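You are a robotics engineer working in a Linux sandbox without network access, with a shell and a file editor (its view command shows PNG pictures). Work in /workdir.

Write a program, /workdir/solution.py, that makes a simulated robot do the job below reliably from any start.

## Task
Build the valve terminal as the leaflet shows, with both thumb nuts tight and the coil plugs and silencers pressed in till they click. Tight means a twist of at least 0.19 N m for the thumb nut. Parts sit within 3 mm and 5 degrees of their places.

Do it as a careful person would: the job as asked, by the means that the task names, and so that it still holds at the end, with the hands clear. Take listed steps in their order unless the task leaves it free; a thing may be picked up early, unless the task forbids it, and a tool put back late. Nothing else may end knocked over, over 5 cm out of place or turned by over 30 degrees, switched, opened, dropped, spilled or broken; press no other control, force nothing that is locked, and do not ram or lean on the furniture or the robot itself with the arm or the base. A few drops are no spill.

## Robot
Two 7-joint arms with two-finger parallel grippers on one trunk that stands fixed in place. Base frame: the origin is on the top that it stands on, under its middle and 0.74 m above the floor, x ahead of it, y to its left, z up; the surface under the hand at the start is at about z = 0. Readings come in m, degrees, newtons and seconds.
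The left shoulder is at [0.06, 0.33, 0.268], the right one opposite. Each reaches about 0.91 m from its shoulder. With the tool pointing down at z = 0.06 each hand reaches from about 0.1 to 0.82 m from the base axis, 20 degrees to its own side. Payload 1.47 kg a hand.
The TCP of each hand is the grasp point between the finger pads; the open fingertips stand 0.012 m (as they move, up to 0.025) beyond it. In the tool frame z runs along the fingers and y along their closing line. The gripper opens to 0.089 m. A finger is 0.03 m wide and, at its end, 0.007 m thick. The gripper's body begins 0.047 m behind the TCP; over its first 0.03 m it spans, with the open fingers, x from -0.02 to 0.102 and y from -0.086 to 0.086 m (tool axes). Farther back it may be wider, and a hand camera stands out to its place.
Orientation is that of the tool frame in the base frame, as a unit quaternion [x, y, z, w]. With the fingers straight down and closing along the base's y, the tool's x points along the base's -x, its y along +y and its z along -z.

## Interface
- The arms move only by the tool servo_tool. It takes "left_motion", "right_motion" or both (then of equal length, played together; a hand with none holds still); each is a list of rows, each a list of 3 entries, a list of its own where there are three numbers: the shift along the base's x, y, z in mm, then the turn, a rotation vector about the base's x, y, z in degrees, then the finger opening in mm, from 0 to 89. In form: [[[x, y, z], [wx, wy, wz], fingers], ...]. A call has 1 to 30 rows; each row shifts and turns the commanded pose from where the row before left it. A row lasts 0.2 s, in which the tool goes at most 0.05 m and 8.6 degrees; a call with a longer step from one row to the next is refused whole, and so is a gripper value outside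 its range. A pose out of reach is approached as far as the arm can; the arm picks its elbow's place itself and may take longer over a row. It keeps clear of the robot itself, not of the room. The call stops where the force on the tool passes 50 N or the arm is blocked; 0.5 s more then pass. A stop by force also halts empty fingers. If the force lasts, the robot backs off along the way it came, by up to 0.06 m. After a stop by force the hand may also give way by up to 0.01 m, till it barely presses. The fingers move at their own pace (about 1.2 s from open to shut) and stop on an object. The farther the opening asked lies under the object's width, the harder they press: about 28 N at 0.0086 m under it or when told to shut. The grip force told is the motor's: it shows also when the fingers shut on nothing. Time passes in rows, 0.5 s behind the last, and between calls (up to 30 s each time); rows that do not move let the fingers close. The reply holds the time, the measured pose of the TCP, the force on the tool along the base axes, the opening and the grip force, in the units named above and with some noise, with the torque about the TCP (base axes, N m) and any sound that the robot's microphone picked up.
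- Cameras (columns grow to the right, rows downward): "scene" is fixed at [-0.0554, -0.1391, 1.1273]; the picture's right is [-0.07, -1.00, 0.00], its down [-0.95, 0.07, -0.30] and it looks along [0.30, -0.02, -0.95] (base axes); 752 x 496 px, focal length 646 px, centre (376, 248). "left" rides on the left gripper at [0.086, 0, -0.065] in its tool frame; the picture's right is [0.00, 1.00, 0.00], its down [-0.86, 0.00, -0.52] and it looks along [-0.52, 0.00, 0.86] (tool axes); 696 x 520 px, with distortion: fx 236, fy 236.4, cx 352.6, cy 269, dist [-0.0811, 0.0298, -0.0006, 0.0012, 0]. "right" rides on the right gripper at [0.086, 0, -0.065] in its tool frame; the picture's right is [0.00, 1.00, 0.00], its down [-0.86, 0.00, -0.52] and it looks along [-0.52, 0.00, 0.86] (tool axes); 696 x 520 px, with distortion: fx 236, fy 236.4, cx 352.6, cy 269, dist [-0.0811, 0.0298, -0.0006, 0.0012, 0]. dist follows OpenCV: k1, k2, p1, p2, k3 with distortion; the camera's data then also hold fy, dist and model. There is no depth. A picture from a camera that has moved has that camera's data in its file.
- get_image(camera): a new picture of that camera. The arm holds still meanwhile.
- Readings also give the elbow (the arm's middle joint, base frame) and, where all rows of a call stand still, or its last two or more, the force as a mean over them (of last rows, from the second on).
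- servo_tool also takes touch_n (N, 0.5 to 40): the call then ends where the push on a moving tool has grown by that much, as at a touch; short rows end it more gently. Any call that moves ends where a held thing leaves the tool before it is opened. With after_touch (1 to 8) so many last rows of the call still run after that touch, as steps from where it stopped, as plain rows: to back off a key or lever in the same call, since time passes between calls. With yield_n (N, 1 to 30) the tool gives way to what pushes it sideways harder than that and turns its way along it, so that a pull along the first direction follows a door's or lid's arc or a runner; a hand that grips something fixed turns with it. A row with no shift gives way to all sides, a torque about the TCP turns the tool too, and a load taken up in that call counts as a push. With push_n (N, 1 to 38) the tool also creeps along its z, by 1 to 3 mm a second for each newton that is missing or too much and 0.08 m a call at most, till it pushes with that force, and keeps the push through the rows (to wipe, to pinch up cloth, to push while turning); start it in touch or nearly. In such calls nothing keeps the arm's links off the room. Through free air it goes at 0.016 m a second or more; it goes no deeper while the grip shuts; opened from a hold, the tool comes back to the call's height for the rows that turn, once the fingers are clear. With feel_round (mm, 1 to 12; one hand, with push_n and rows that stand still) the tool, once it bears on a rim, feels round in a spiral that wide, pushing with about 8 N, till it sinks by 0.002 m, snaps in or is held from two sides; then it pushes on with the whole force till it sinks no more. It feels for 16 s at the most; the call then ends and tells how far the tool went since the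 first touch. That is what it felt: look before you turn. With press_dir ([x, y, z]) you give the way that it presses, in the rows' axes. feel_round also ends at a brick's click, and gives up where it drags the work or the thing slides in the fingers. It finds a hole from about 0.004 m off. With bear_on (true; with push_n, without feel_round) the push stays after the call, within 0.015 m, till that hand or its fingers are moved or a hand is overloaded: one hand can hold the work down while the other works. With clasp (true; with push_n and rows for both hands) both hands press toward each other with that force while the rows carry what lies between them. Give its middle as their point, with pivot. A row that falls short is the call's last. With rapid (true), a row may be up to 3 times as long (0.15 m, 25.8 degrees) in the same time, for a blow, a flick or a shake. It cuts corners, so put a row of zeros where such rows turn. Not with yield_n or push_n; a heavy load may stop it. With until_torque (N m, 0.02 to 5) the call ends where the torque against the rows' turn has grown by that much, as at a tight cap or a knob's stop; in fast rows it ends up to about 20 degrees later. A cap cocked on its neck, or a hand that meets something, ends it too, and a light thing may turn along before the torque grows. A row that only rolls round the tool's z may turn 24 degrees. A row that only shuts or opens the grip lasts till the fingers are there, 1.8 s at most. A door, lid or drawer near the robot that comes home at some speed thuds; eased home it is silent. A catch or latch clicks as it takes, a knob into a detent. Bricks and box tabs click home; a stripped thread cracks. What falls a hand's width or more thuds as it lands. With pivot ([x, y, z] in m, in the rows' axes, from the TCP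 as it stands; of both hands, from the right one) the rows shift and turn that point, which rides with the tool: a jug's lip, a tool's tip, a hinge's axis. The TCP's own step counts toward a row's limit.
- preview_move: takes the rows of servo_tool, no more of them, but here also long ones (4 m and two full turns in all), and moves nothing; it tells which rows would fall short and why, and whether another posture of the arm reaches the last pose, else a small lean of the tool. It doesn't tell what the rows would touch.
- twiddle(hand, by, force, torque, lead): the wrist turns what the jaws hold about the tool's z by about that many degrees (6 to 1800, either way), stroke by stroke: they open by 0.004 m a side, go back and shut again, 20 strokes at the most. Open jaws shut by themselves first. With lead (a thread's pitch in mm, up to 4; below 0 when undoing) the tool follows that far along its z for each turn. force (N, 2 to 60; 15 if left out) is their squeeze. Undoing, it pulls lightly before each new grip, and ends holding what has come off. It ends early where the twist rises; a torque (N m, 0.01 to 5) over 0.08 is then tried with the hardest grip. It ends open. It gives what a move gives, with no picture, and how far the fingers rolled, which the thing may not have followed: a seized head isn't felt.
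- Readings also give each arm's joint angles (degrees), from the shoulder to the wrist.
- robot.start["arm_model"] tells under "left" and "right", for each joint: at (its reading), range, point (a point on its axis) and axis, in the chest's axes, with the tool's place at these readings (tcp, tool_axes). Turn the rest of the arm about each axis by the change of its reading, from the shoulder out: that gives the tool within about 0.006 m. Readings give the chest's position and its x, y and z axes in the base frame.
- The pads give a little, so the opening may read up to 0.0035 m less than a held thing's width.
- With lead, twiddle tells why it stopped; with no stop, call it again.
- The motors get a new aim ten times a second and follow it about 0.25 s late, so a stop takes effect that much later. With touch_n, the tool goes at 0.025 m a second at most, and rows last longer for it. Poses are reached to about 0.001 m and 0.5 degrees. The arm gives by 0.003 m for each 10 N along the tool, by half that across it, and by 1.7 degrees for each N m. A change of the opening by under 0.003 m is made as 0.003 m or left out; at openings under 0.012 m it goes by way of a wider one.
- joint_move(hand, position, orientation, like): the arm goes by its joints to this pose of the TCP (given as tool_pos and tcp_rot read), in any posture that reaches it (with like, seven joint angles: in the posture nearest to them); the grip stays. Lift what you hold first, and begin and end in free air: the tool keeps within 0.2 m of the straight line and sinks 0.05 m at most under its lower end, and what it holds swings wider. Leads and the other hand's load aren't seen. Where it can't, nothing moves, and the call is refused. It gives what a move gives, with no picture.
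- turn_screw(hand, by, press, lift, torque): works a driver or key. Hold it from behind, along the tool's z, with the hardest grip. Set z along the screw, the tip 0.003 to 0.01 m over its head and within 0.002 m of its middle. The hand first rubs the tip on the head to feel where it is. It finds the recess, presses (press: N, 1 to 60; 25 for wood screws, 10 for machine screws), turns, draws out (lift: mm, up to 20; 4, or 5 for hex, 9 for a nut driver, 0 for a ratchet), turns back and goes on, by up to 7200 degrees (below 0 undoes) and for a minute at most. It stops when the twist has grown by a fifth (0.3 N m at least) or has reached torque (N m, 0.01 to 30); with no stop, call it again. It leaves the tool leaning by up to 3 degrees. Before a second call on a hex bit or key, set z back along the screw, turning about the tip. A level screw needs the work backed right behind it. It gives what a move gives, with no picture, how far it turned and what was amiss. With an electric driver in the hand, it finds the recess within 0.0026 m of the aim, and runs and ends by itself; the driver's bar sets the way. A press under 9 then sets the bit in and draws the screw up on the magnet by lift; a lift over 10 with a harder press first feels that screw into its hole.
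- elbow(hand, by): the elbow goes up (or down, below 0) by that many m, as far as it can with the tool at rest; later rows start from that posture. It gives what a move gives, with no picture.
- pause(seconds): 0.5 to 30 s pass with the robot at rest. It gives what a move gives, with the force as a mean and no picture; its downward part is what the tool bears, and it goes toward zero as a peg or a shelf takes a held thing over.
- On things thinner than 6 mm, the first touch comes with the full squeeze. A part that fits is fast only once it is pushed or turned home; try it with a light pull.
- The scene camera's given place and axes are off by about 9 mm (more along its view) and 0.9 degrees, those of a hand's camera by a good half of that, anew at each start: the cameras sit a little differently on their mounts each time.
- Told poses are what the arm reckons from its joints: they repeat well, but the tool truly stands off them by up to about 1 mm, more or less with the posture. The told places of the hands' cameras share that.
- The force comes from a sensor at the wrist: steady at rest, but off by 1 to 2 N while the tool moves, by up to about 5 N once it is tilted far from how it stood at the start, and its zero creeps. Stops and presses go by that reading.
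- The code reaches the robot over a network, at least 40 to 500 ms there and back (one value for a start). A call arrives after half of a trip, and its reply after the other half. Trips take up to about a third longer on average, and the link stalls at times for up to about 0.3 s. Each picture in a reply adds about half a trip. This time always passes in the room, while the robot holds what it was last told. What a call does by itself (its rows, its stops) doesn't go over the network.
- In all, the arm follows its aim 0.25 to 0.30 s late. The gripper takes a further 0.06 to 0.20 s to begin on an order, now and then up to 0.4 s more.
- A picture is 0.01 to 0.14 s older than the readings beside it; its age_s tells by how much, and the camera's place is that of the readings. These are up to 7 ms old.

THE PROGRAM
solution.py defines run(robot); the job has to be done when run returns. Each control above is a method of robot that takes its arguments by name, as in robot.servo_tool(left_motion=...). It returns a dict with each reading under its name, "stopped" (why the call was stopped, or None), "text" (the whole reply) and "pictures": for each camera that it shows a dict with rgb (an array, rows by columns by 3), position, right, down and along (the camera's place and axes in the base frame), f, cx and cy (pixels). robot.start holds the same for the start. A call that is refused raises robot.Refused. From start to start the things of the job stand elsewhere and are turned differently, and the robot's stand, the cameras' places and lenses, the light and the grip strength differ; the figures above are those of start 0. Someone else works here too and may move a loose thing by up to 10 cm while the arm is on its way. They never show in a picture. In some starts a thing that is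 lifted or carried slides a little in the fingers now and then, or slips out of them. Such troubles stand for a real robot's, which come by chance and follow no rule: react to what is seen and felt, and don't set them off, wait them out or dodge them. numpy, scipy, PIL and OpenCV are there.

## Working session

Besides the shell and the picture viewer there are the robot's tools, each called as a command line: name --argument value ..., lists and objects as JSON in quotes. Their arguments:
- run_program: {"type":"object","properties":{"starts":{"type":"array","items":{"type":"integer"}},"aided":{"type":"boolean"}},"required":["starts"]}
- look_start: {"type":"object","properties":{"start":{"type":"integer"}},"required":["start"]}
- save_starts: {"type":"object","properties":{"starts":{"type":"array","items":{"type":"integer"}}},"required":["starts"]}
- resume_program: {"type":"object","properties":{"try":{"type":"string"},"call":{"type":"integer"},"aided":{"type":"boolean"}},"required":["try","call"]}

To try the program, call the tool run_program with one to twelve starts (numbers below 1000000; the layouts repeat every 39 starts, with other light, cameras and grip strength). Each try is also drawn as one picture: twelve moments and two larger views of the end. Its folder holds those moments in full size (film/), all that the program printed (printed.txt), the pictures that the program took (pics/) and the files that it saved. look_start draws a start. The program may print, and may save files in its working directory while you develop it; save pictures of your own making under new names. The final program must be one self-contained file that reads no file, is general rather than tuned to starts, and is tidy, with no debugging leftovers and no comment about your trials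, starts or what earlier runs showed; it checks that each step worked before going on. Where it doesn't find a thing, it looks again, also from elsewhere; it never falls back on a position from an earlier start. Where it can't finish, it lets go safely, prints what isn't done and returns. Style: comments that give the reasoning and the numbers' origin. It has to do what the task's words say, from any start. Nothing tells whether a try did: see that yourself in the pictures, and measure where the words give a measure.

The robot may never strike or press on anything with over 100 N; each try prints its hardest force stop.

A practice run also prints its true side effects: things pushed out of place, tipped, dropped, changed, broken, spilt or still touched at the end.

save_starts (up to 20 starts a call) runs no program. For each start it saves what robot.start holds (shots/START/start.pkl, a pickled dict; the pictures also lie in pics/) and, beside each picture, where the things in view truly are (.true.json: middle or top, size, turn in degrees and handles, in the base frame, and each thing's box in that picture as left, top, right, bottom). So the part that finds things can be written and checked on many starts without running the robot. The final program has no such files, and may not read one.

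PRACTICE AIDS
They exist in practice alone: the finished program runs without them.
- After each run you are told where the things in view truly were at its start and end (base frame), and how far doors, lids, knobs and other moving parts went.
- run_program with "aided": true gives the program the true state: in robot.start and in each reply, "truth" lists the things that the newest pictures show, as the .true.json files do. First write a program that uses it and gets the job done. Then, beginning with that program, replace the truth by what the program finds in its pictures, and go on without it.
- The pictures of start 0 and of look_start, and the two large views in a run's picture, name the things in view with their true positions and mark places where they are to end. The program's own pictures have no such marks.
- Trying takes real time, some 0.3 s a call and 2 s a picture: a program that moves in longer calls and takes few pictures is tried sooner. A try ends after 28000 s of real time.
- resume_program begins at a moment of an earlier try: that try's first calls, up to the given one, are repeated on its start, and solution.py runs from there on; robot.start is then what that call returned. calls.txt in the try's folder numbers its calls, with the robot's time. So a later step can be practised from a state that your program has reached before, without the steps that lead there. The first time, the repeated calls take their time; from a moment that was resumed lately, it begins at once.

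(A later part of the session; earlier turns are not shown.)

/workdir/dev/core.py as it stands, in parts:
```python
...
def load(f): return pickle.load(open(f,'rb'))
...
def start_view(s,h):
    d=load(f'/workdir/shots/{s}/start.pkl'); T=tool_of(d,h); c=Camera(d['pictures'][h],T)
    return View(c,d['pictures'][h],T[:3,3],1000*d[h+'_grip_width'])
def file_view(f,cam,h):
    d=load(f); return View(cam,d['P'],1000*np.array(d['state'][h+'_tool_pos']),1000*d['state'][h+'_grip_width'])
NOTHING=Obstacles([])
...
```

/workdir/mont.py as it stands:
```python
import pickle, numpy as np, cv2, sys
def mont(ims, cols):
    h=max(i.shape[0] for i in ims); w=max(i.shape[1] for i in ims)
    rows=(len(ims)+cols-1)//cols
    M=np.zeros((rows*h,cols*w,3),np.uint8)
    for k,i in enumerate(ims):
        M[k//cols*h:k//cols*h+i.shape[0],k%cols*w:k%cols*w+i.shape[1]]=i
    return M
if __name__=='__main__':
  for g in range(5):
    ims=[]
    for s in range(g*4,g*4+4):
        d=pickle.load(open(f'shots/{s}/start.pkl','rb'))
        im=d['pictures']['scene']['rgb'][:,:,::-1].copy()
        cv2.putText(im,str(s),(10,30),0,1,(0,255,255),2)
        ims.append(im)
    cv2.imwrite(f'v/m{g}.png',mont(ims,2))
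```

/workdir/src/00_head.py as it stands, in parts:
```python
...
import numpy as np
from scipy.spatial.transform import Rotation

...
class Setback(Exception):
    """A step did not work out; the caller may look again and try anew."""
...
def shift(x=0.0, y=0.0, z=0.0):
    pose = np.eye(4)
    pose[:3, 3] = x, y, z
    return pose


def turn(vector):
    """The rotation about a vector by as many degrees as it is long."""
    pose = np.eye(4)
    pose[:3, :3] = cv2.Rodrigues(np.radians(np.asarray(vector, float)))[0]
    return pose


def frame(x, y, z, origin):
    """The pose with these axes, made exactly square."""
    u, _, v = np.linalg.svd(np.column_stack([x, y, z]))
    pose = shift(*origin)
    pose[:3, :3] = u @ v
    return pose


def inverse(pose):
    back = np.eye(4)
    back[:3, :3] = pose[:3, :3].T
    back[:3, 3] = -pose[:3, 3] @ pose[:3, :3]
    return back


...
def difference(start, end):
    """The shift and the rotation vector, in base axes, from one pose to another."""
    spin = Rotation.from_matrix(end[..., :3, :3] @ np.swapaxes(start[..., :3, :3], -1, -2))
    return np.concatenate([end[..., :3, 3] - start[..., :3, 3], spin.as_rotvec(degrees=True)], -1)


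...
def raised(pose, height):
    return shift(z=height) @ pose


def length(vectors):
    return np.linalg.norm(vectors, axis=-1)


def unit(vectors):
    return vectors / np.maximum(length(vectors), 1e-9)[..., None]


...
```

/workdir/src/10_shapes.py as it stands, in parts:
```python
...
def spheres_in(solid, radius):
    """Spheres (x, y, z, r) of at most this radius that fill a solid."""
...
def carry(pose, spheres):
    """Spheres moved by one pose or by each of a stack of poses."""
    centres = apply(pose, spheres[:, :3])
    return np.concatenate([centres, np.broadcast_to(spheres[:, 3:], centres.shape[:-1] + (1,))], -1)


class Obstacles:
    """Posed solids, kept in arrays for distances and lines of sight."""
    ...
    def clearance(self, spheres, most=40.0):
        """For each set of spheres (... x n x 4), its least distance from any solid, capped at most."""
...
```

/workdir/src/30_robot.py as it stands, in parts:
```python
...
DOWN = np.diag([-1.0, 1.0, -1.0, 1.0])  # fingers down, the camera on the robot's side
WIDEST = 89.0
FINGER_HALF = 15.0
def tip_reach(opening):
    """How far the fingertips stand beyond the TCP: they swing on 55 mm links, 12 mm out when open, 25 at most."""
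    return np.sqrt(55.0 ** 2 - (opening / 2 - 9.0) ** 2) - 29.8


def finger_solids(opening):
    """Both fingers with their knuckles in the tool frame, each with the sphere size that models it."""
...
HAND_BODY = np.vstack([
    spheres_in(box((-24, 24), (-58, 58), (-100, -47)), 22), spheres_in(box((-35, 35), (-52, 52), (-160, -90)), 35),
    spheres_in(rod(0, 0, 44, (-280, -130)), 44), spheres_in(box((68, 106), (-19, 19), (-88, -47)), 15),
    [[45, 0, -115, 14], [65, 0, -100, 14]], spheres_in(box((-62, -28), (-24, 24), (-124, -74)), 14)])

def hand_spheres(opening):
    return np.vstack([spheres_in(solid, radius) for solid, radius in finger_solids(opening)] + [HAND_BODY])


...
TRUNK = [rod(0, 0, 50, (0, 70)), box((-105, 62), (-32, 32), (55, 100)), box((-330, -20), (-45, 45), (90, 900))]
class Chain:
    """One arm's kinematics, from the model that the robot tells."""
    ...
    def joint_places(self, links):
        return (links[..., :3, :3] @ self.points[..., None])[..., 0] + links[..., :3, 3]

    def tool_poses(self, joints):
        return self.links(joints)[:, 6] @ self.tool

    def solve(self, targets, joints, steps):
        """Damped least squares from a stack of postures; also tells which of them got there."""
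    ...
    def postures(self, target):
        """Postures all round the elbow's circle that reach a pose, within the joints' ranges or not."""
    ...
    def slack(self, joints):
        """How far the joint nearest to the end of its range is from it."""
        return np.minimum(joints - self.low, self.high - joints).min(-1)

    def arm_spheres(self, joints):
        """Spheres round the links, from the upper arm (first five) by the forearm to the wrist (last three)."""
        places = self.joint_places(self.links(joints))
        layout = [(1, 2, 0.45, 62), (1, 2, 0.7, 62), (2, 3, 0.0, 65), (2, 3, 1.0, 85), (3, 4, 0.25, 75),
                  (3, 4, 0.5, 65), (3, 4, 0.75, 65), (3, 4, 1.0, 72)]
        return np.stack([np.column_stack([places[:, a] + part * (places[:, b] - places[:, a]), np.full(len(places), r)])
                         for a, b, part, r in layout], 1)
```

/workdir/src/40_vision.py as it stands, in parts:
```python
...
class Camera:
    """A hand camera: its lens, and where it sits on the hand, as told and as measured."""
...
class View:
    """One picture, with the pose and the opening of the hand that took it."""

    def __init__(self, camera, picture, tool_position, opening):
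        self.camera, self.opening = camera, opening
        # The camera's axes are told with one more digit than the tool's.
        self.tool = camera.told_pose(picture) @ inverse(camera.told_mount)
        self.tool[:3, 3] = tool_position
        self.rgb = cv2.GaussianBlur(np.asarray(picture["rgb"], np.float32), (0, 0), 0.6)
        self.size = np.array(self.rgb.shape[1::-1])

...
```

View /workdir/v/a.png

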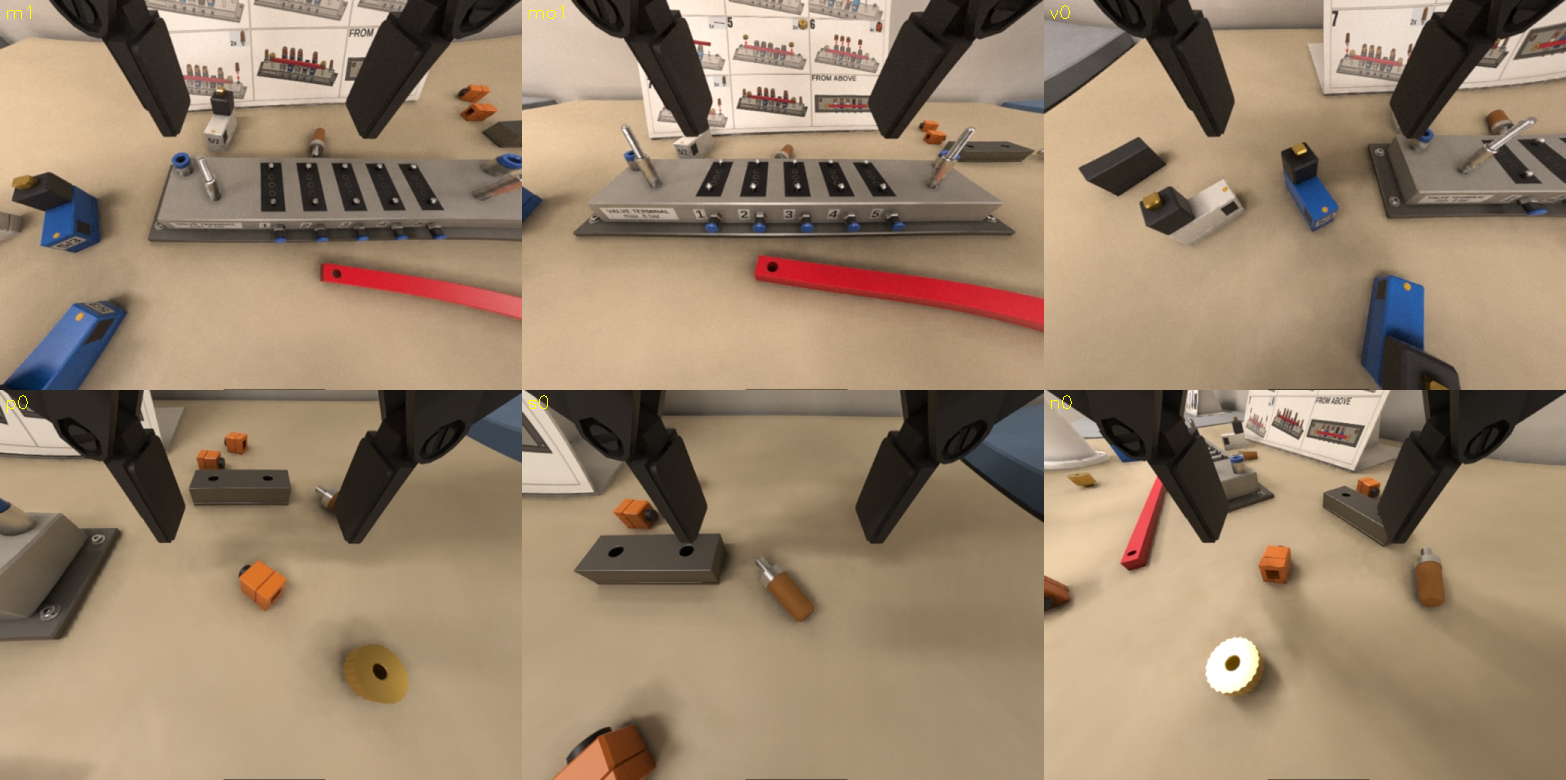

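```bash
cd /workdir; cat > dev/t5.py <<'E'
from core import *
d=load('shots/1/start.pkl'); print([k for k in d]); print(d['arm_model']['left']['range'], d['arm_model']['right']['range'])
for s in range(20):
    d=load(f'shots/{s}/start.pkl')
    print(s,[ (np.round(np.array(d[h+'_tool_pos'])*1000).astype(int).tolist(), np.round(d[h+'_joint angles']).astype(int).tolist()) for h in('left','right')])
E
python dev/t5.py; tail -5 runs/006_start1/calls.txt | cut -c1-300
```

```text
['stopped', 'text', 't', 'left_tool_pos', 'left_tcp_rot', 'left_ft_force', 'left_wrist_torque', 'left_grip_width', 'left_finger_force', 'left_joint angles', 'left_elbow', 'right_tool_pos', 'right_tcp_rot', 'right_ft_force', 'right_wrist_torque', 'right_grip_width', 'right_finger_force', 'right_joint angles', 'right_elbow', 'chest position', 'chest axes', 'pictures', 'arm_model']
[[-175.0, 175.0], [-116.0, 118.0], [-175.0, 175.0], [-3.0, 181.0], [-175.0, 175.0], [-95.0, 178.0], [-175.0, 175.0]] [[-175.0, 175.0], [-116.0, 118.0], [-175.0, 175.0], [-3.0, 181.0], [-175.0, 175.0], [-95.0, 178.0], [-175.0, 175.0]]
0 [([317, -47, 382], [50, -3, 6, 96, 0, 88, -124]), ([68, -730, 355], [-87, -15, -1, 112, 0, 83, 92])]
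1 [([381, 94, 379], [48, -15, -10, 107, -2, 87, -141]), ([352, -172, 354], [63, -32, -25, 122, -13, 87, -138])]
2 [([391, 247, 278], [36, -28, -18, 134, -9, 73, -158]), ([373, -120, 378], [52, -20, -14, 111, -5, 88, -141])]
3 [([379, 266, 329], [80, -50, -44, 126, -32, 94, -134]), ([384, -72, 289], [42, -12, -4, 120, -1, 72, -141])]
4 [([437, 152, 282], [40, -12, -13, 120, -3, 71, -152]), ([430, -238, 363], [92, -41, -52, 111, -31, 96, -136])]
5 [([500, -18, 304], [29, 17, 11, 84, -3, 80, -140]), ([68, -730, 349], [-85, -15, -4, 113, -1, 82, 92])]
6 [([330, 324, 358], [57, -52, -32, 128, -25, 99, -147]), ([390, -35, 312], [38, -7, 4, 111, 0, 76, -139])]
7 [([370, 278, 335], [66, -45, -37, 127, -25, 91, -143]), ([380, -95, 307], [46, -16, -9, 120, -2, 76, -142])]
8 [([389, 46, 287], [32, -8, 8, 116, 1, 72, -140]), ([344, -310, 354], [66, -53, -35, 127, -28, 99, -142])]
9 [([434, 162, 300], [40, -14, -14, 119, -3, 74, -153]), ([342, -191, 358], [63, -36, -25, 124, -14, 90, -138])]
10 [([378, 268, 334], [50, -36, -28, 127, -16, 85, -152]), ([462, -25, 367], [28, 6, 10, 87, -1, 87, -142])]
11 [([426, 247, 352], [75, -32, -46, 115, -22, 89, -146]), ([384, -75, 325], [43, -13, -4, 115, -1, 78, -141])]
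12 [([399, 525, 368], [-57, -18, 22, 111, 7, 86, 144]), ([462, 8, 358], [31, 10, 10, 83, -2, 87, -139])]
13 [([367, 282, 344], [64, -44, -36, 126, -24, 92, -144]), ([458, -58, 365], [29, 1, 5, 93, 0, 86, -146])]
14 [([420, 194, 294], [39, -19, -16, 124, -5, 74, -154]), ([416, -203, 302], [81, -33, -48, 123, -24, 81, -138])]
15 [([360, 290, 330], [63, -47, -36, 129, -25, 91, -144]), ([319, -24, 376], [70, -15, -17, 108, -4, 87, -126])]
16 [([316, -51, 381], [50, -3, 6, 95, 0, 88, -124]), ([378, -545, 366], [-52, -18, 15, 112, 5, 86, 141])]
17 [([344, 186, 332], [61, -35, -25, 128, -14, 85, -138]), ([376, -109, 314], [57, -19, -19, 121, -6, 77, -139])]
18 [([347, 306, 354], [56, -47, -31, 127, -22, 95, -148]), ([390, -44, 339], [5, -10, 33, 108, 5, 81, -144])]
19 [([356, 164, 324], [53, -29, -19, 127, -9, 81, -142]), ([360, -153, 315], [62, -29, -25, 127, -12, 80, -138])]
74 104.7 s get_image
75 107.6 s servo_tool
76 107.7 s get_image
77 110.8 s servo_tool
78 110.8 s get_image
```

```bash
cd /workdir; cat > src/50_motion.py <<'E'
# ---------------------------------------------------------------- moving an arm

FLOOR = 70.0  # hands travel above the tallest loose part (59), since parts may have been moved unseen
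MARGIN = 10.0  # kept from all that is known while travelling


class Space:
    """The room that one arm has while the other stands still."""

    def __init__(self, arm, other, solids):
        self.chain = arm.chain
        body = TRUNK + other.chain.column + other.solids()
        self.room = Obstacles(solids + [(np.eye(4), solid) for solid in body])
        self.column = Obstacles((np.eye(4), solid) for solid in arm.chain.column)

    def for_hand(self, tools, spheres, floor=0.0):
        """The clearance of spheres that ride on the tool, for a stack of its poses."""
        placed = carry(tools, spheres)
        height = (placed[..., 2] - placed[..., 3]).min(-1) - floor
        return np.minimum(np.minimum(self.room.clearance(placed), self.column.clearance(placed)), height)

    def for_links(self, joints):
        """The clearance of the arm itself, also from its own hand, for a stack of postures."""
        links, hand = self.chain.arm_spheres(joints), carry(self.chain.tool_poses(joints), HAND_HULL)
        own = length(links[:, :5, None, :3] - hand[:, None, :, :3]) - links[:, :5, None, 3] - hand[:, None, :, 3]
        return np.min([self.room.clearance(links), self.column.clearance(links[:, 5:]), own.min((1, 2)),
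                       (links[..., 2] - links[..., 3]).min(-1) - FLOOR / 2], 0)

    def for_travel(self, joints, spheres):
        return np.minimum(self.for_hand(self.chain.tool_poses(joints), spheres, FLOOR - MARGIN), self.for_links(joints))

    def route(self, start, goal, spheres, barred):
        """Postures to pass by straight joint moves: the shortest way through a net whose edges are checked on demand."""
        ends = np.array([start, goal])
        lifted = [self.chain.solve(raised(self.chain.tool_poses(ends), height), ends, 12)[0] for height in (50, 110, 200)]
        upright = [[swing, shoulder, 0, elbow, 0, 180 - shoulder - elbow, roll] for swing in range(-150, 151, 25)
                   for shoulder, elbow in ((-35, 130), (-35, 105), (-15, 112), (-10, 85), (10, 95))
                   for roll in np.linspace(start[6], goal[6], 3)]
        vias = np.vstack(lifted + [upright, np.clip((start + goal) / 2 + SCATTER, self.chain.low + 8, self.chain.high - 8)])
        vias = vias[self.chain.slack(vias) > 3]
        nodes = np.vstack([ends, vias[self.for_travel(vias, spheres) > MARGIN]])
        # The big joints sweep the most room; each stop on the way costs as much as 25 degrees of them.
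        cost = length((nodes[:, None] - nodes) * (1, 1, 0.8, 0.8, 0.5, 0.5, 0.25)) + 25
        margins = np.append(np.minimum(self.for_travel(ends, spheres) - 1.5, MARGIN), [MARGIN] * (len(nodes) - 2))
        proven = set()
        for _ in range(400):
            before = dijkstra(cost, indices=1, return_predecessors=True)[1]
            if before[0] < 0:
                break
            path = [0]
            while path[-1] != 1:
                path.append(before[path[-1]])
            for a, b in zip(path, path[1:]):
                if (a, b) not in proven:
                    if tuple(nodes[b].round()) in barred or not self._passes(nodes[a], nodes[b], spheres, margins[[a, b]].min()):
                        cost[a, b] = cost[b, a] = np.inf
                        break
                    proven.add((a, b))
            else:
                return nodes[path[1:]]
        raise Setback("no free way for the arm")

    def _passes(self, start, goal, spheres, margin):
        joints = np.linspace(start, goal, int(np.abs(goal - start).max() / 2.5) + 3)
        tips = self.chain.tool_poses(joints)[:, :3, 3]
        # joint_move would take a way of its own if the tool strayed by 200 or sank by 50.
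        if length(tips - np.linspace(tips[0], tips[-1], len(tips))).max() > 150 or tips[:, 2].min() < tips[[0, -1], 2].min() - 35:
            return False
        return all(self.for_travel(some, spheres).min() > margin for some in (joints[len(joints) // 8::5], joints))


SCATTER = np.random.default_rng(0).normal(0, 35, (120, 7))  # detours round the middle of a joint move


class Arm:
    """One arm with its gripper and camera: what it last reported, and its plain moves."""

    def __init__(self, rig, side):
        self.rig, self.side = rig, side
        start = rig.robot.start
        self.chain = Chain(start["arm_model"][side], frame(*start["chest axes"], 1000 * np.array(start["chest position"])))
        self.note(start)
        self.camera = Camera(start["pictures"][side], self.tool)
        self.aim, self.asked = self.tool, WIDEST  # rows go on from what was commanded, not from what was reached
        self.load = np.zeros((0, 4))

    def note(self, reply):
        self.joints = np.array(reply[self.side + "_joint angles"], float)
        self.tool = shift(*(1000 * np.array(reply[self.side + "_tool_pos"])))
        self.tool[:3, :3] = Rotation.from_quat(reply[self.side + "_tcp_rot"]).as_matrix()
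        self.force = np.array(reply[self.side + "_ft_force"], float)
        self.torque = np.array(reply[self.side + "_wrist_torque"], float)
        self.opening = 1000 * reply[self.side + "_grip_width"]

    def solids(self):
        """Boxes round the arm and its hand, for the other arm to keep clear of."""
        spheres = np.vstack([self.chain.arm_spheres(self.joints[None])[0], carry(self.tool, np.vstack([HAND_HULL, self.load]))])
        return [box((x - r, x + r), (y - r, y + r), (z - r, z + r)) for x, y, z, r in spheres]

    def view_of(self, reply):
        return View(self.camera, reply["pictures"][self.side], self.tool[:3, 3], self.opening)

    def look(self):
        return self.view_of(self.rig.call("get_image", camera=self.side))

    def servo(self, goal=None, pace=25.0, rest=0, **options):
        """Moves the tool in a straight line by rows of pace mm, then rests for some rows; tells why it stopped early."""
        goal = self.aim if goal is None else goal
        step = difference(self.aim, goal)
        count = int(np.ceil(max(length(step[:3]) / pace, length(step[3:]) / 6, not rest)))
        rows = [[(step[:3] / count).tolist(), (step[3:] / count).tolist(), self.asked] for _ in range(count)]
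        rows += [[[0, 0, 0], [0, 0, 0], self.asked]] * rest
        for first in range(0, len(rows), 30):
            stopped = self.rig.call("servo_tool", **{self.side + "_motion": rows[first:first + 30]}, **options)["stopped"]
            if stopped:
                break
        miss = difference(self.tool, goal)
        fell_short = length(miss[:3]) > 12 or length(miss[3:]) > 4
        self.aim = self.tool if stopped or fell_short or "push_n" in options or "yield_n" in options else goal
        return stopped or ("out of reach" if fell_short and "push_n" not in options else None)

    def grip(self, opening):
        self.asked = float(np.clip(opening, 0, WIDEST))
        self.servo()

    def travel(self, joints, space):
        """Goes to a posture by joint moves; a move that the robot refuses is planned round."""
        spheres = np.vstack([hand_spheres(self.opening), self.load])
        barred = set()
        for _ in range(8):
            try:
                for via in space.route(self.joints, joints, spheres, barred):
                    if not self._jump(via):
                        raise Setback("the arm was stopped on its way")
                return
            except self.rig.robot.Refused:
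                barred.add(tuple(via.round()))
        raise Setback("the robot refuses the way")

    def _jump(self, joints):
        goal = self.chain.tool_poses(joints[None])[0]
        reply = self.rig.call("joint_move", hand=self.side, position=(goal[:3, 3] / 1000).tolist(), like=joints.tolist(),
                              orientation=Rotation.from_matrix(goal[:3, :3]).as_quat().tolist())
        self.aim = self.tool if reply["stopped"] else goal
        return not reply["stopped"]

    def reach(self, targets, space, slack=8.0):
        """The best posture for the first of some tool poses that leads on through the others, with its cost; or None."""
        joints = self.chain.postures(targets[0])
        first, cost = joints, np.zeros(len(joints))
        for target in targets:
            if len(joints):
                joints, arrived = self.chain.solve(target, joints, 8)
                room, spare = space.for_links(joints), self.chain.slack(joints)
                # The servo moves the elbow a little on its own, so postures with room to spare are better.
                cost = cost + (np.maximum(0, 30 - spare) + np.maximum(0, 35 - room) + np.maximum(0, 25 - np.abs(joints[:, 5]))) / len(targets)
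                good = arrived & (spare > slack) & (room > MARGIN)
                first, joints, cost = first[good], joints[good], cost[good]
        if not len(joints):
            return None
        # An elbow that stands upright is where the servo would put it, too.
        cost = cost + 0.25 * np.abs(self.chain.elbow_lean(first)) + 0.02 * length(first - self.joints)
        return first[cost.argmin()], cost.min()


class Rig:
    """The robot with both arms."""

    def __init__(self, robot):
        self.robot = robot
        self.arms = [Arm(self, "left"), Arm(self, "right")]
        self.heard = ""

    def call(self, control, **arguments):
        reply = getattr(self.robot, control)(**arguments)
        for arm in self.arms:
            arm.note(reply)
        self.said = reply["text"]
        return reply

    def other(self, arm):
        return self.arms[arm is self.arms[0]]
E
python - <<'E'
import re
p='src/30_robot.py'; s=open(p).read()
s=s.replace('''def hand_spheres(opening):
    return np.vstack([spheres_in(solid, radius) for solid, radius in finger_solids(opening)] + [HAND_BODY])
''','''HAND_HULL = np.array([[0, 0, -10, 62], [0, 0, -95, 75], [86, 0, -68, 34]], float)  # all of it, roughly


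def hand_spheres(opening):
    corners = [(x, side * (opening / 2 + y), tip_reach(opening), 0)
               for x in (-FINGER_HALF, FINGER_HALF) for side in (-1, 1) for y in (0, 7)]
    return np.vstack([spheres_in(solid, radius) for solid, radius in finger_solids(opening)] + [corners, HAND_BODY])
''')
s=s.replace('''    def arm_spheres(self''','''    def elbow_lean(self, joints):
        """By how many degrees the arm's plane leans from the upright."""
        places = self.joint_places(self.links(joints))
        normal = unit(np.cross(places[:, 3] - self.shoulder, places[:, 5] - self.shoulder))
        return np.degrees(np.arcsin(normal[:, 2]))

    def arm_spheres(self''')
open(p,'w').write(s)
p='src/00_head.py'; s=open(p).read()
s=s.replace("from scipy.spatial.transform import Rotation","from scipy.sparse.csgraph import dijkstra\nfrom scipy.spatial.transform import Rotation")
open(p,'w').write(s)
E
cat > build.py <<'E'
import sys,glob
parts=[open(f).read().rstrip('\n') for f in sorted(glob.glob('/workdir/src/*.py'))]+[open(f).read().rstrip('\n') for f in sys.argv[1:]]
open('/workdir/solution.py','w').write('\n\n\n'.join(parts)+'\n')
E
cat > dev/t6.py <<'E'
from core import *
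class R: start=load('shots/1/start.pkl')
rig=Rig(R); L,Rr=rig.arms
print(L.chain.points.round(0)); print(L.chain.axes)
M=shift(300,70.5,0)@turn([0,0,-90])
sol=[(M,s) for s in MANIFOLD.solids]
sp=Space(L,Rr,sol)
t=time.time(); T=shift(395,200,40)@turn([0,0,-13])@DOWN
r=L.reach([raised(T,60),T],sp); print(r,time.time()-t)
t=time.time(); print(sp.route(L.joints,r[0],hand_spheres(89),set()),time.time()-t)
print(sp.for_travel(L.joints[None],hand_spheres(89)), len(hand_spheres(89)))
sp=Space(Rr,L,sol)
for yaw in range(0,360,45):
    T=shift(289,-236,28)@turn([0,0,yaw])@turn([0,50,0])@DOWN
    T2=shift(289,-236,28)@turn([0,0,yaw])@turn([0,-50,0])@DOWN
    for T in (T,T2):
        t=time.time(); r=Rr.reach([raised(T,70),T],sp); 
        print(yaw,sp.for_hand(T[None],hand_spheres(18)),r,round(time.time()-t,3))
        if r: t=time.time(); print('   ',len(sp.route(Rr.joints,r[0],hand_spheres(40),set())),round(time.time()-t,2))
E
python dev/t6.py
```

```text
[[ 60. 330. 268.]
 [ 60. 330. 268.]
 [ 10. 386. 551.]
 [ 50. 355. 564.]
 [322. 142. 626.]
 [322. 142. 626.]
 [381.  94. 529.]]
[[ 0.    0.   -1.  ]
 [ 0.74  0.67  0.  ]
 [ 0.17 -0.19 -0.97]
 [ 0.62  0.78 -0.04]
 [-0.78  0.62  0.05]
 [ 0.62  0.78 -0.  ]
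 [ 0.    0.    1.  ]]
(array([  93.6 ,  -27.14,  -73.67,  147.66,  -36.84,   46.91, -144.06]), np.float64(9.154389166242735)) 0.03356313705444336
[[  93.6   -27.14  -73.67  147.66  -36.84   46.91 -144.06]] 0.22391057014465332
[40.] 127
0 [0.31] (array([ 121.87,  -38.67, -106.28,  131.01,  -15.37,   87.59, -143.77]), np.float64(11.243999036368333)) 0.032
    1 0.23
0 [-16.86] None 0.031
45 [0.31] (array([102.91,  38.52, -73.71, 131.13,  15.13,  87.39, 143.72]), np.float64(15.148630598699725)) 0.017
    2 0.22
45 [-16.86] None 0.016
90 [0.31] (array([135.33,  20.48, -85.1 , 147.15, -14.38,  69.1 , 143.31]), np.float64(11.725243620554249)) 0.014
    2 0.15
90 [-16.86] (array([  99.8 ,  -33.76, -125.38,  145.99, -152.8 ,  -40.31, -139.84]), np.float64(22.918678339647002)) 0.012
    2 0.12
135 [0.31] None 0.013
135 [-16.86] (array([  3.65,   2.18,  -8.53, 145.44,  30.7 ,  76.9 ,  20.53]), np.float64(3.6908053763588375)) 0.015
    1 0.21
180 [-9.11] None 0.034
180 [-16.86] (array([ 13.32,  12.1 ,  -0.55, 131.38,   9.86,  85.89,   7.49]), np.float64(3.2991604640474783)) 0.033
    1 0.16
225 [-8.72] None 0.014
225 [-16.86] (array([ 31.21,  12.05,   0.78, 131.45, -10.08,  85.85,  -7.6 ]), np.float64(2.914534161939745)) 0.01
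    1 0.12
270 [0.31] (array([ 100.21,  -33.48, -125.98,  146.02, -152.3 ,  -40.46,   39.47]), np.float64(23.781981168263087)) 0.011
    2 0.21
270 [-16.86] (array([ 50.48,   2.01,  -0.87, 145.65, -30.66,  76.63, -20.89]), np.float64(2.580155104262668)) 0.035
    1 0.24
315 [0.31] (array([  89.81,  -20.47,  -95.3 ,  146.95,   14.21,   69.28, -143.43]), np.float64(7.316141802956687)) 0.024
    1 0.2
315 [-16.86] None 0.028
```

```bash
cd /workdir; cat > dev/devlib.py <<'E'
import pickle, os, time
np.set_printoptions(suppress=True, precision=2, linewidth=200)
LOG = open('log.txt', 'w')
def log(*a): print(*a, file=LOG, flush=True)
SKIP = ('left_', 'right_', 'chest', 't:', 'left joints', 'right joints')
_call = Rig.call
def _logged(self, control, **a):
    try: r = _call(self, control, **a)
    except self.robot.Refused as e:
        log('   REFUSED', control, e); raise
    self.n = getattr(self, 'n', 0) + 1; self.last = r
    ex = [l for l in r['text'].split('\n') if l and not l.startswith(SKIP)]
    keys = {k: v for k, v in r.items() if not k.startswith(('left_', 'right_', 'chest')) and k not in ('text', 'pictures', 'truth', 't', 'stopped')}
    side = a.get('hand') or a.get('camera') or ('left' if 'left_motion' in a else 'right')
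    arm = self.arms[side == 'right']
    opts = {k: v for k, v in a.items() if not k.endswith('_motion') and k not in ('position', 'orientation', 'like', 'hand', 'camera')}
    extra = ''
    if control == 'joint_move': extra = 'dq %.1f' % np.abs(arm.joints - a['like']).max()
    if control == 'get_image': ex = []
    log('  #%d %.0fs %s %s' % (self.n, r['t'], control[:5], side[0]), opts or '', arm.tool[:3, 3].round(1), 'F', arm.force, 'T', arm.torque, 'w %.1f' % arm.opening, 'q', arm.joints.round().astype(int), r['stopped'] or '', ex or '', keys or '', extra)
    return r
Rig.call = _logged
def pic(rig, side, name):
    r = rig.call('get_image', camera=side)
    pickle.dump(dict(P=r['pictures'][side], truth=r.get('truth'), state={k: v for k, v in r.items() if k not in ('pictures', 'truth', 'text')}), open(name + '.pkl', 'wb'))
    return r
def resumed(robot, s):
    if 'arm_model' not in robot.start:
        d = pickle.load(open(f'/workdir/shots/{s}/start.pkl', 'rb'))
        now = dict(robot.start); robot.start = d
        rig = Rig(robot)
        for a in rig.arms: a.note(now); a.aim = a.tool; a.asked = min(89, a.opening + 0.2)
        return rig
    return Rig(robot)
def grasp_pose(tip, way, closing, width):
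    way = unit(np.array(way, float)); y = np.array(closing, float)
    return frame(np.cross(y, way), y, way, np.array(tip, float) - way * tip_reach(width))
def lying(c, yaw, mid):
    return shift(*c) @ turn([0, 0, yaw]) @ turn([0, 90, 0]) @ shift(z=-mid)
E
cat > dev/mech1.py <<'E'
M = shift(300, 70.5, 0) @ turn([0, 0, -90])
LEAF = [(shift(561, 102, 0) @ turn([0, 0, -84]) @ shift(0, -97, 0) @ turn([-20, 0, 0]), box((-210, 210), (0, 120), (0, 282)))]
def run(robot):
    rig = Rig(robot); L, R = rig.arms
    sol = [(M, s) for s in MANIFOLD.solids] + LEAF
    log(robot.start['truth'][:2])
    R.travel(np.array([-87.3, -14.9, -1.3, 111.7, -0.4, 83.2, 91.5]), Space(R, L, sol))
    jobs = [(WHITE_VALVE, 395, 200, -103, 0), (BLUE_VALVE, 273, 329, -62, 1), (WHITE_VALVE, 256, 416, 37, 2), (BLUE_VALVE, 178, 279, 70, 4), (BLOCK, 308, 513, 49, 3)]
    for n, (shape, x, y, yaw, st) in enumerate(jobs):
        P = shift(x, y, 0) @ turn([0, 0, yaw])
        G = grasp_pose((0, -11 if n < 4 else -8, 16), -Z, -X, 22)   # camera at the front
        log('camera side', G[:3, 0])
        sp = Space(L, R, sol)
        L.load = np.zeros((0, 4)); L.grip(45)
        r = L.reach([raised(P @ G, 60), P @ G], sp); log('pick', shape.name, r)
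        L.travel(r[0], sp); pic(rig, 'left', f'v{n}_hover')
        L.servo(P @ G, rest=1); pic(rig, 'left', f'v{n}_low'); L.grip(0); L.servo(raised(P @ G, 80)); pic(rig, 'left', f'v{n}_held')
        L.load = carry(inverse(G), spheres_in(shape.bounds, 11))
        T = M @ shift(STATIONS[st], 0, DECK) @ G
        r = L.reach([raised(T, 70), T], sp); log('place', r)
        L.travel(r[0], sp); pic(rig, 'left', f'v{n}_over')
        L.servo(raised(T, 12), rest=1); pic(rig, 'left', f'v{n}_near')
        offs = [(0, 0), (1.5, 0), (-1.5, 0), (0, 1.5), (0, -1.5), (3, 0), (-3, 0), (0, 3), (0, -3), (0, 0)] if n == 0 else [(0, 0)]
        for dx, dy in offs:
            T2 = shift(dx, dy, 0) @ T
            L.servo(raised(T2, 12), rest=1); L.servo(raised(T2, -4), pace=2, touch_n=8); L.servo(rest=2)
            log('OFF', dx, dy, 'left', (L.tool - T)[:3, 3], L.force)
            if len(offs) > 1: pic(rig, 'left', f'v{n}_{dx}_{dy}'); L.servo(raised(T2, 12))
        if n == 0: L.servo(raised(T, -4), pace=2, touch_n=8)
        if L.tool[2, 3] - T[2, 3] > 1.5:
            L.servo(rest=3, push_n=10, feel_round=4); log('felt', (L.tool - T)[:3, 3])
        pic(rig, 'left', f'v{n}_seated')
        L.grip(30); L.servo(raised(L.aim, 60)); r = pic(rig, 'left', f'v{n}_after')
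        log([t for t in r['truth'] if abs(t['centre'][0] - 0.3) < 0.02 and t['centre'][2] > 0.04])
        sol += [(M @ shift(STATIONS[st], 0, DECK), s) for s in shape.solids]
E
python build.py dev/devlib.py dev/mech1.py
```

```text
(no output)
```

run_program --starts '[1]' --aided true

```text
start 1: the program crashed; ended at 11 s after 5 calls; force stops 0; side effects: none; picture: runs/007_start1/film.png
truly, at the start (base frame, m): solenoid valve middle [0.395, 0.2, 0.03], turned -103.0 degrees; solenoid valve middle [0.178, 0.279, 0.03], turned 70.0 degrees; solenoid valve middle [0.256, 0.416, 0.03], turned 37.0 degrees; solenoid valve middle [0.273, 0.329, 0.03], turned -62.0 degrees; blanking block middle [0.308, 0.513, 0.015], turned 49.0 degrees; clamp bar middle [0.207, -0.031, 0.005], turned 81.0 degrees; thumb nut middle [0.238, -0.292, 0.009], turned 82.0 degrees; thumb nut middle [0.111, 0.13, 0.009], turned 84.0 degrees; silencer middle [0.377, 0.078, 0.008], turned 55.0 degrees; silencer middle [0.374, -0.308, 0.008], turned -142.0 degrees; coil plug middle [0.444, -0.185, 0.009], turned -97.0 degrees; coil plug middle [0.497, -0.207, 0.009], turned 65.0 degrees; coil plug middle [0.289, -0.236, 0.009], turned 48.0 degrees; coil plug middle [0.131, -0.168, 0.009], turned -73.0 degrees; leaflet middle [0.561, 0.102, 0.133], turned -84.0 degrees; silencer holder middle [0.395, -0.22, 0.009], turned -90.0 degrees
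truly, at the end (base frame, m): solenoid valve middle [0.395, 0.2, 0.03], turned -103.0 degrees; solenoid valve middle [0.178, 0.279, 0.03], turned 70.0 degrees; solenoid valve middle [0.256, 0.416, 0.03], turned 37.0 degrees; solenoid valve middle [0.273, 0.329, 0.03], turned -62.0 degrees; blanking block middle [0.308, 0.513, 0.015], turned 49.0 degrees; clamp bar middle [0.207, -0.031, 0.005], turned 81.0 degrees; thumb nut middle [0.238, -0.292, 0.009], turned 82.0 degrees; thumb nut middle [0.111, 0.13, 0.009], turned 84.0 degrees; silencer middle [0.377, 0.078, 0.008], turned 55.0 degrees; silencer middle [0.374, -0.308, 0.008], turned -142.0 degrees; coil plug middle [0.444, -0.185, 0.009], turned -97.0 degrees; coil plug middle [0.497, -0.207, 0.009], turned 65.0 degrees; coil plug middle [0.289, -0.236, 0.009], turned 48.0 degrees; coil plug middle [0.131, -0.168, 0.009], turned -73.0 degrees; leaflet middle [0.561, 0.102, 0.133], turned -84.0 degrees; sensor carton middle [0.245, -0.9, 0.009], turned -6.0 degrees
Traceback (most recent call last):
  File "solution.py", line 798, in run
    L.travel(r[0], sp); pic(rig, 'left', f'v{n}_hover')
                        ~~~^^^^^^^^^^^^^^^^^^^^^^^^^^^^
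  File "solution.py", line 765, in pic
    r = rig.call('get_image', camera=side)
  File "solution.py", line 749, in _logged
    try: r = _call(self, control, **a)
             ~~~~~^^^^^^^^^^^^^^^^^^^^
  File "solution.py", line 734, in call
    arm.note(reply)
    ~~~~~~~~^^^^^^^
  File "solution.py", line 645, in note
    self.joints = np.array(reply[self.side + "_joint angles"], float)
                           ~~~~~^^^^^^^^^^^^^^^^^^^^^^^^^^^^^
KeyError: 'left_joint angles'
```

```bash
cd /workdir; python - <<'E'
p='src/50_motion.py'; s=open(p).read()
old=s[s.index("    def note(self, reply):"):s.index("    def solids(self):")]
new='''    def note(self, reply):
        """Takes in a reply's readings; a picture's reply leaves out some that have not changed."""
        self.readings.update(reply)
        joints, position, quaternion, self.force, self.torque, width = (
            np.array(self.readings[f"{self.side}_{name}"], float)
            for name in ("joint angles", "tool_pos", "tcp_rot", "ft_force", "wrist_torque", "grip_width"))
        self.joints, self.opening, self.tool = joints, 1000 * float(width), shift(*(1000 * position))
        self.tool[:3, :3] = Rotation.from_quat(quaternion).as_matrix()

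'''
s=s.replace(old,new).replace("self.rig, self.side = rig, side\n","self.rig, self.side, self.readings = rig, side, {}\n")
open(p,'w').write(s)
p='dev/devlib.py'; s=open(p).read()
s=s.replace("state={k: v for k, v in r.items() if k not in ('pictures', 'truth', 'text')})","state={k: v for k, v in rig.arms[0].readings.items() if k not in ('pictures', 'truth', 'text', 'arm_model')})")
s=s.replace("if not k.startswith(('left_', 'right_', 'chest')) and","if not k.startswith(SKIP) and")
s=s.replace("    if control == 'get_image': ex = []\n","    if control == 'get_image':\n        ex = []\n        if self.n < 7: log(list(r))\n")
open(p,'w').write(s)
E
python build.py dev/devlib.py dev/mech1.py
```

```text
(no output)
```

run_program --starts '[1]' --aided true

```text
start 1: the program crashed; ended at 10 s after 5 calls; force stops 0; side effects: none; picture: runs/008_start1/film.png
truly, at the start (base frame, m): solenoid valve middle [0.395, 0.2, 0.03], turned -103.0 degrees; solenoid valve middle [0.178, 0.279, 0.03], turned 70.0 degrees; solenoid valve middle [0.256, 0.416, 0.03], turned 37.0 degrees; solenoid valve middle [0.273, 0.329, 0.03], turned -62.0 degrees; blanking block middle [0.308, 0.513, 0.015], turned 49.0 degrees; clamp bar middle [0.207, -0.031, 0.005], turned 81.0 degrees; thumb nut middle [0.238, -0.292, 0.009], turned 82.0 degrees; thumb nut middle [0.111, 0.13, 0.009], turned 84.0 degrees; silencer middle [0.377, 0.078, 0.008], turned 55.0 degrees; silencer middle [0.374, -0.308, 0.008], turned -142.0 degrees; coil plug middle [0.444, -0.185, 0.009], turned -97.0 degrees; coil plug middle [0.497, -0.207, 0.009], turned 65.0 degrees; coil plug middle [0.289, -0.236, 0.009], turned 48.0 degrees; coil plug middle [0.131, -0.168, 0.009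], turned -73.0 degrees; leaflet middle [0.561, 0.102, 0.133], turned -84.0 degrees; silencer holder middle [0.395, -0.22, 0.009], turned -90.0 degrees
truly, at the end (base frame, m): solenoid valve middle [0.395, 0.2, 0.03], turned -103.0 degrees; solenoid valve middle [0.178, 0.279, 0.03], turned 70.0 degrees; solenoid valve middle [0.256, 0.416, 0.03], turned 37.0 degrees; solenoid valve middle [0.273, 0.329, 0.03], turned -62.0 degrees; blanking block middle [0.308, 0.513, 0.015], turned 49.0 degrees; clamp bar middle [0.207, -0.031, 0.005], turned 81.0 degrees; thumb nut middle [0.238, -0.292, 0.009], turned 82.0 degrees; thumb nut middle [0.111, 0.13, 0.009], turned 84.0 degrees; silencer middle [0.377, 0.078, 0.008], turned 55.0 degrees; silencer middle [0.374, -0.308, 0.008], turned -142.0 degrees; coil plug middle [0.444, -0.185, 0.009], turned -97.0 degrees; coil plug middle [0.497, -0.207, 0.009], turned 65.0 degrees; coil plug middle [0.289, -0.236, 0.009], turned 48.0 degrees; coil plug middle [0.131, -0.168, 0.009], turned -73.0 degrees; leaflet middle [0.561, 0.102, 0.133], turned -84.0 degrees; sensor carton middle [0.245, -0.9, 0.009], turned -6.0 degrees
Traceback (most recent call last):
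  File "solution.py", line 801, in run
    L.travel(r[0], sp); pic(rig, 'left', f'v{n}_hover')
                        ~~~^^^^^^^^^^^^^^^^^^^^^^^^^^^^
  File "solution.py", line 768, in pic
    r = rig.call('get_image', camera=side)
  File "solution.py", line 764, in _logged
    log('  #%d %.0fs %s %s' % (self.n, r['t'], control[:5], side[0]), opts or '', arm.tool[:3, 3].round(1), 'F', arm.force, 'T', arm.torque, 'w %.1f' % arm.opening, 'q', arm.joints.round().astype(int), r['stopped'] or '', ex or '', keys or '', extra)
                                       ~^^^^^
KeyError: 't'
```

```bash
cd /workdir; python - <<'E'
p='src/50_motion.py'; s=open(p).read()
s=s.replace('''        """Takes in a reply's readings; a picture's reply leaves out some that have not changed."""''','''        """Takes in a reply's readings; a picture's reply has none."""''')
s=s.replace("View(self.camera, reply[\"pictures\"][self.side], self.tool[:3, 3], self.opening)","View(self.camera, reply[\"pictures\"][self.side], self.opening)")
open(p,'w').write(s)
p='src/40_vision.py'; s=open(p).read()
s=s.replace("picture, tool_position, opening)","picture, opening)").replace("        # The camera's axes are told with one more digit than the tool's.\n","").replace("        self.tool[:3, 3] = tool_position\n","")
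open(p,'w').write(s)
p='dev/core.py'; s=open(p).read()
s=s.replace("d['pictures'][h],T[:3,3],","d['pictures'][h],").replace("1000*np.array(d['state'][h+'_tool_pos']),","")
open(p,'w').write(s)
p='dev/devlib.py'; s=open(p).read()
s=s.replace("r['t']","self.arms[0].readings['t']").replace("r['stopped']","r.get('stopped')")
open(p,'w').write(s)
E
python build.py dev/devlib.py dev/mech1.py
```

```text
(no output)
```

run_program --starts '[1]' --aided true

```text
start 1: the program crashed; ended at 77 s after 70 calls; force stops 0; side effects: none; picture: runs/009_start1/film.png
truly, at the start (base frame, m): solenoid valve middle [0.395, 0.2, 0.03], turned -103.0 degrees; solenoid valve middle [0.178, 0.279, 0.03], turned 70.0 degrees; solenoid valve middle [0.256, 0.416, 0.03], turned 37.0 degrees; solenoid valve middle [0.273, 0.329, 0.03], turned -62.0 degrees; blanking block middle [0.308, 0.513, 0.015], turned 49.0 degrees; clamp bar middle [0.207, -0.031, 0.005], turned 81.0 degrees; thumb nut middle [0.238, -0.292, 0.009], turned 82.0 degrees; thumb nut middle [0.111, 0.13, 0.009], turned 84.0 degrees; silencer middle [0.377, 0.078, 0.008], turned 55.0 degrees; silencer middle [0.374, -0.308, 0.008], turned -142.0 degrees; coil plug middle [0.444, -0.185, 0.009], turned -97.0 degrees; coil plug middle [0.497, -0.207, 0.009], turned 65.0 degrees; coil plug middle [0.289, -0.236, 0.009], turned 48.0 degrees; coil plug middle [0.131, -0.168, 0.009], turned -73.0 degrees; leaflet middle [0.561, 0.102, 0.133], turned -84.0 degrees; silencer holder middle [0.395, -0.22, 0.009], turned -90.0 degrees
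truly, at the end (base frame, m): solenoid valve middle [0.389, 0.12, 0.011], turned -62.0 degrees; solenoid valve middle [0.178, 0.279, 0.03], turned 70.0 degrees; solenoid valve middle [0.256, 0.416, 0.03], turned 37.0 degrees; solenoid valve middle [0.273, 0.329, 0.03], turned -62.0 degrees; blanking block middle [0.308, 0.513, 0.015], turned 49.0 degrees; clamp bar middle [0.207, -0.031, 0.005], turned 81.0 degrees; thumb nut middle [0.238, -0.292, 0.009], turned 82.0 degrees; thumb nut middle [0.111, 0.13, 0.009], turned 84.0 degrees; silencer middle [0.374, 0.068, 0.008], turned -104.0 degrees; silencer middle [0.374, -0.308, 0.008], turned -142.0 degrees; coil plug middle [0.444, -0.185, 0.009], turned -97.0 degrees; coil plug middle [0.497, -0.207, 0.009], turned 65.0 degrees; coil plug middle [0.289, -0.236, 0.009], turned 48.0 degrees; coil plug middle [0.131, -0.168, 0.009], turned -73.0 degrees; leaflet middle [0.561, 0.102, 0.133], turned -84.0 degrees; silencer holder middle [0.395, -0.22, 0.009], turned -90.0 degrees
Traceback (most recent call last):
  File "solution.py", line 799, in run
    L.travel(r[0], sp); pic(rig, 'left', f'v{n}_hover')
             ~^^^
TypeError: 'NoneType' object is not subscriptable
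```

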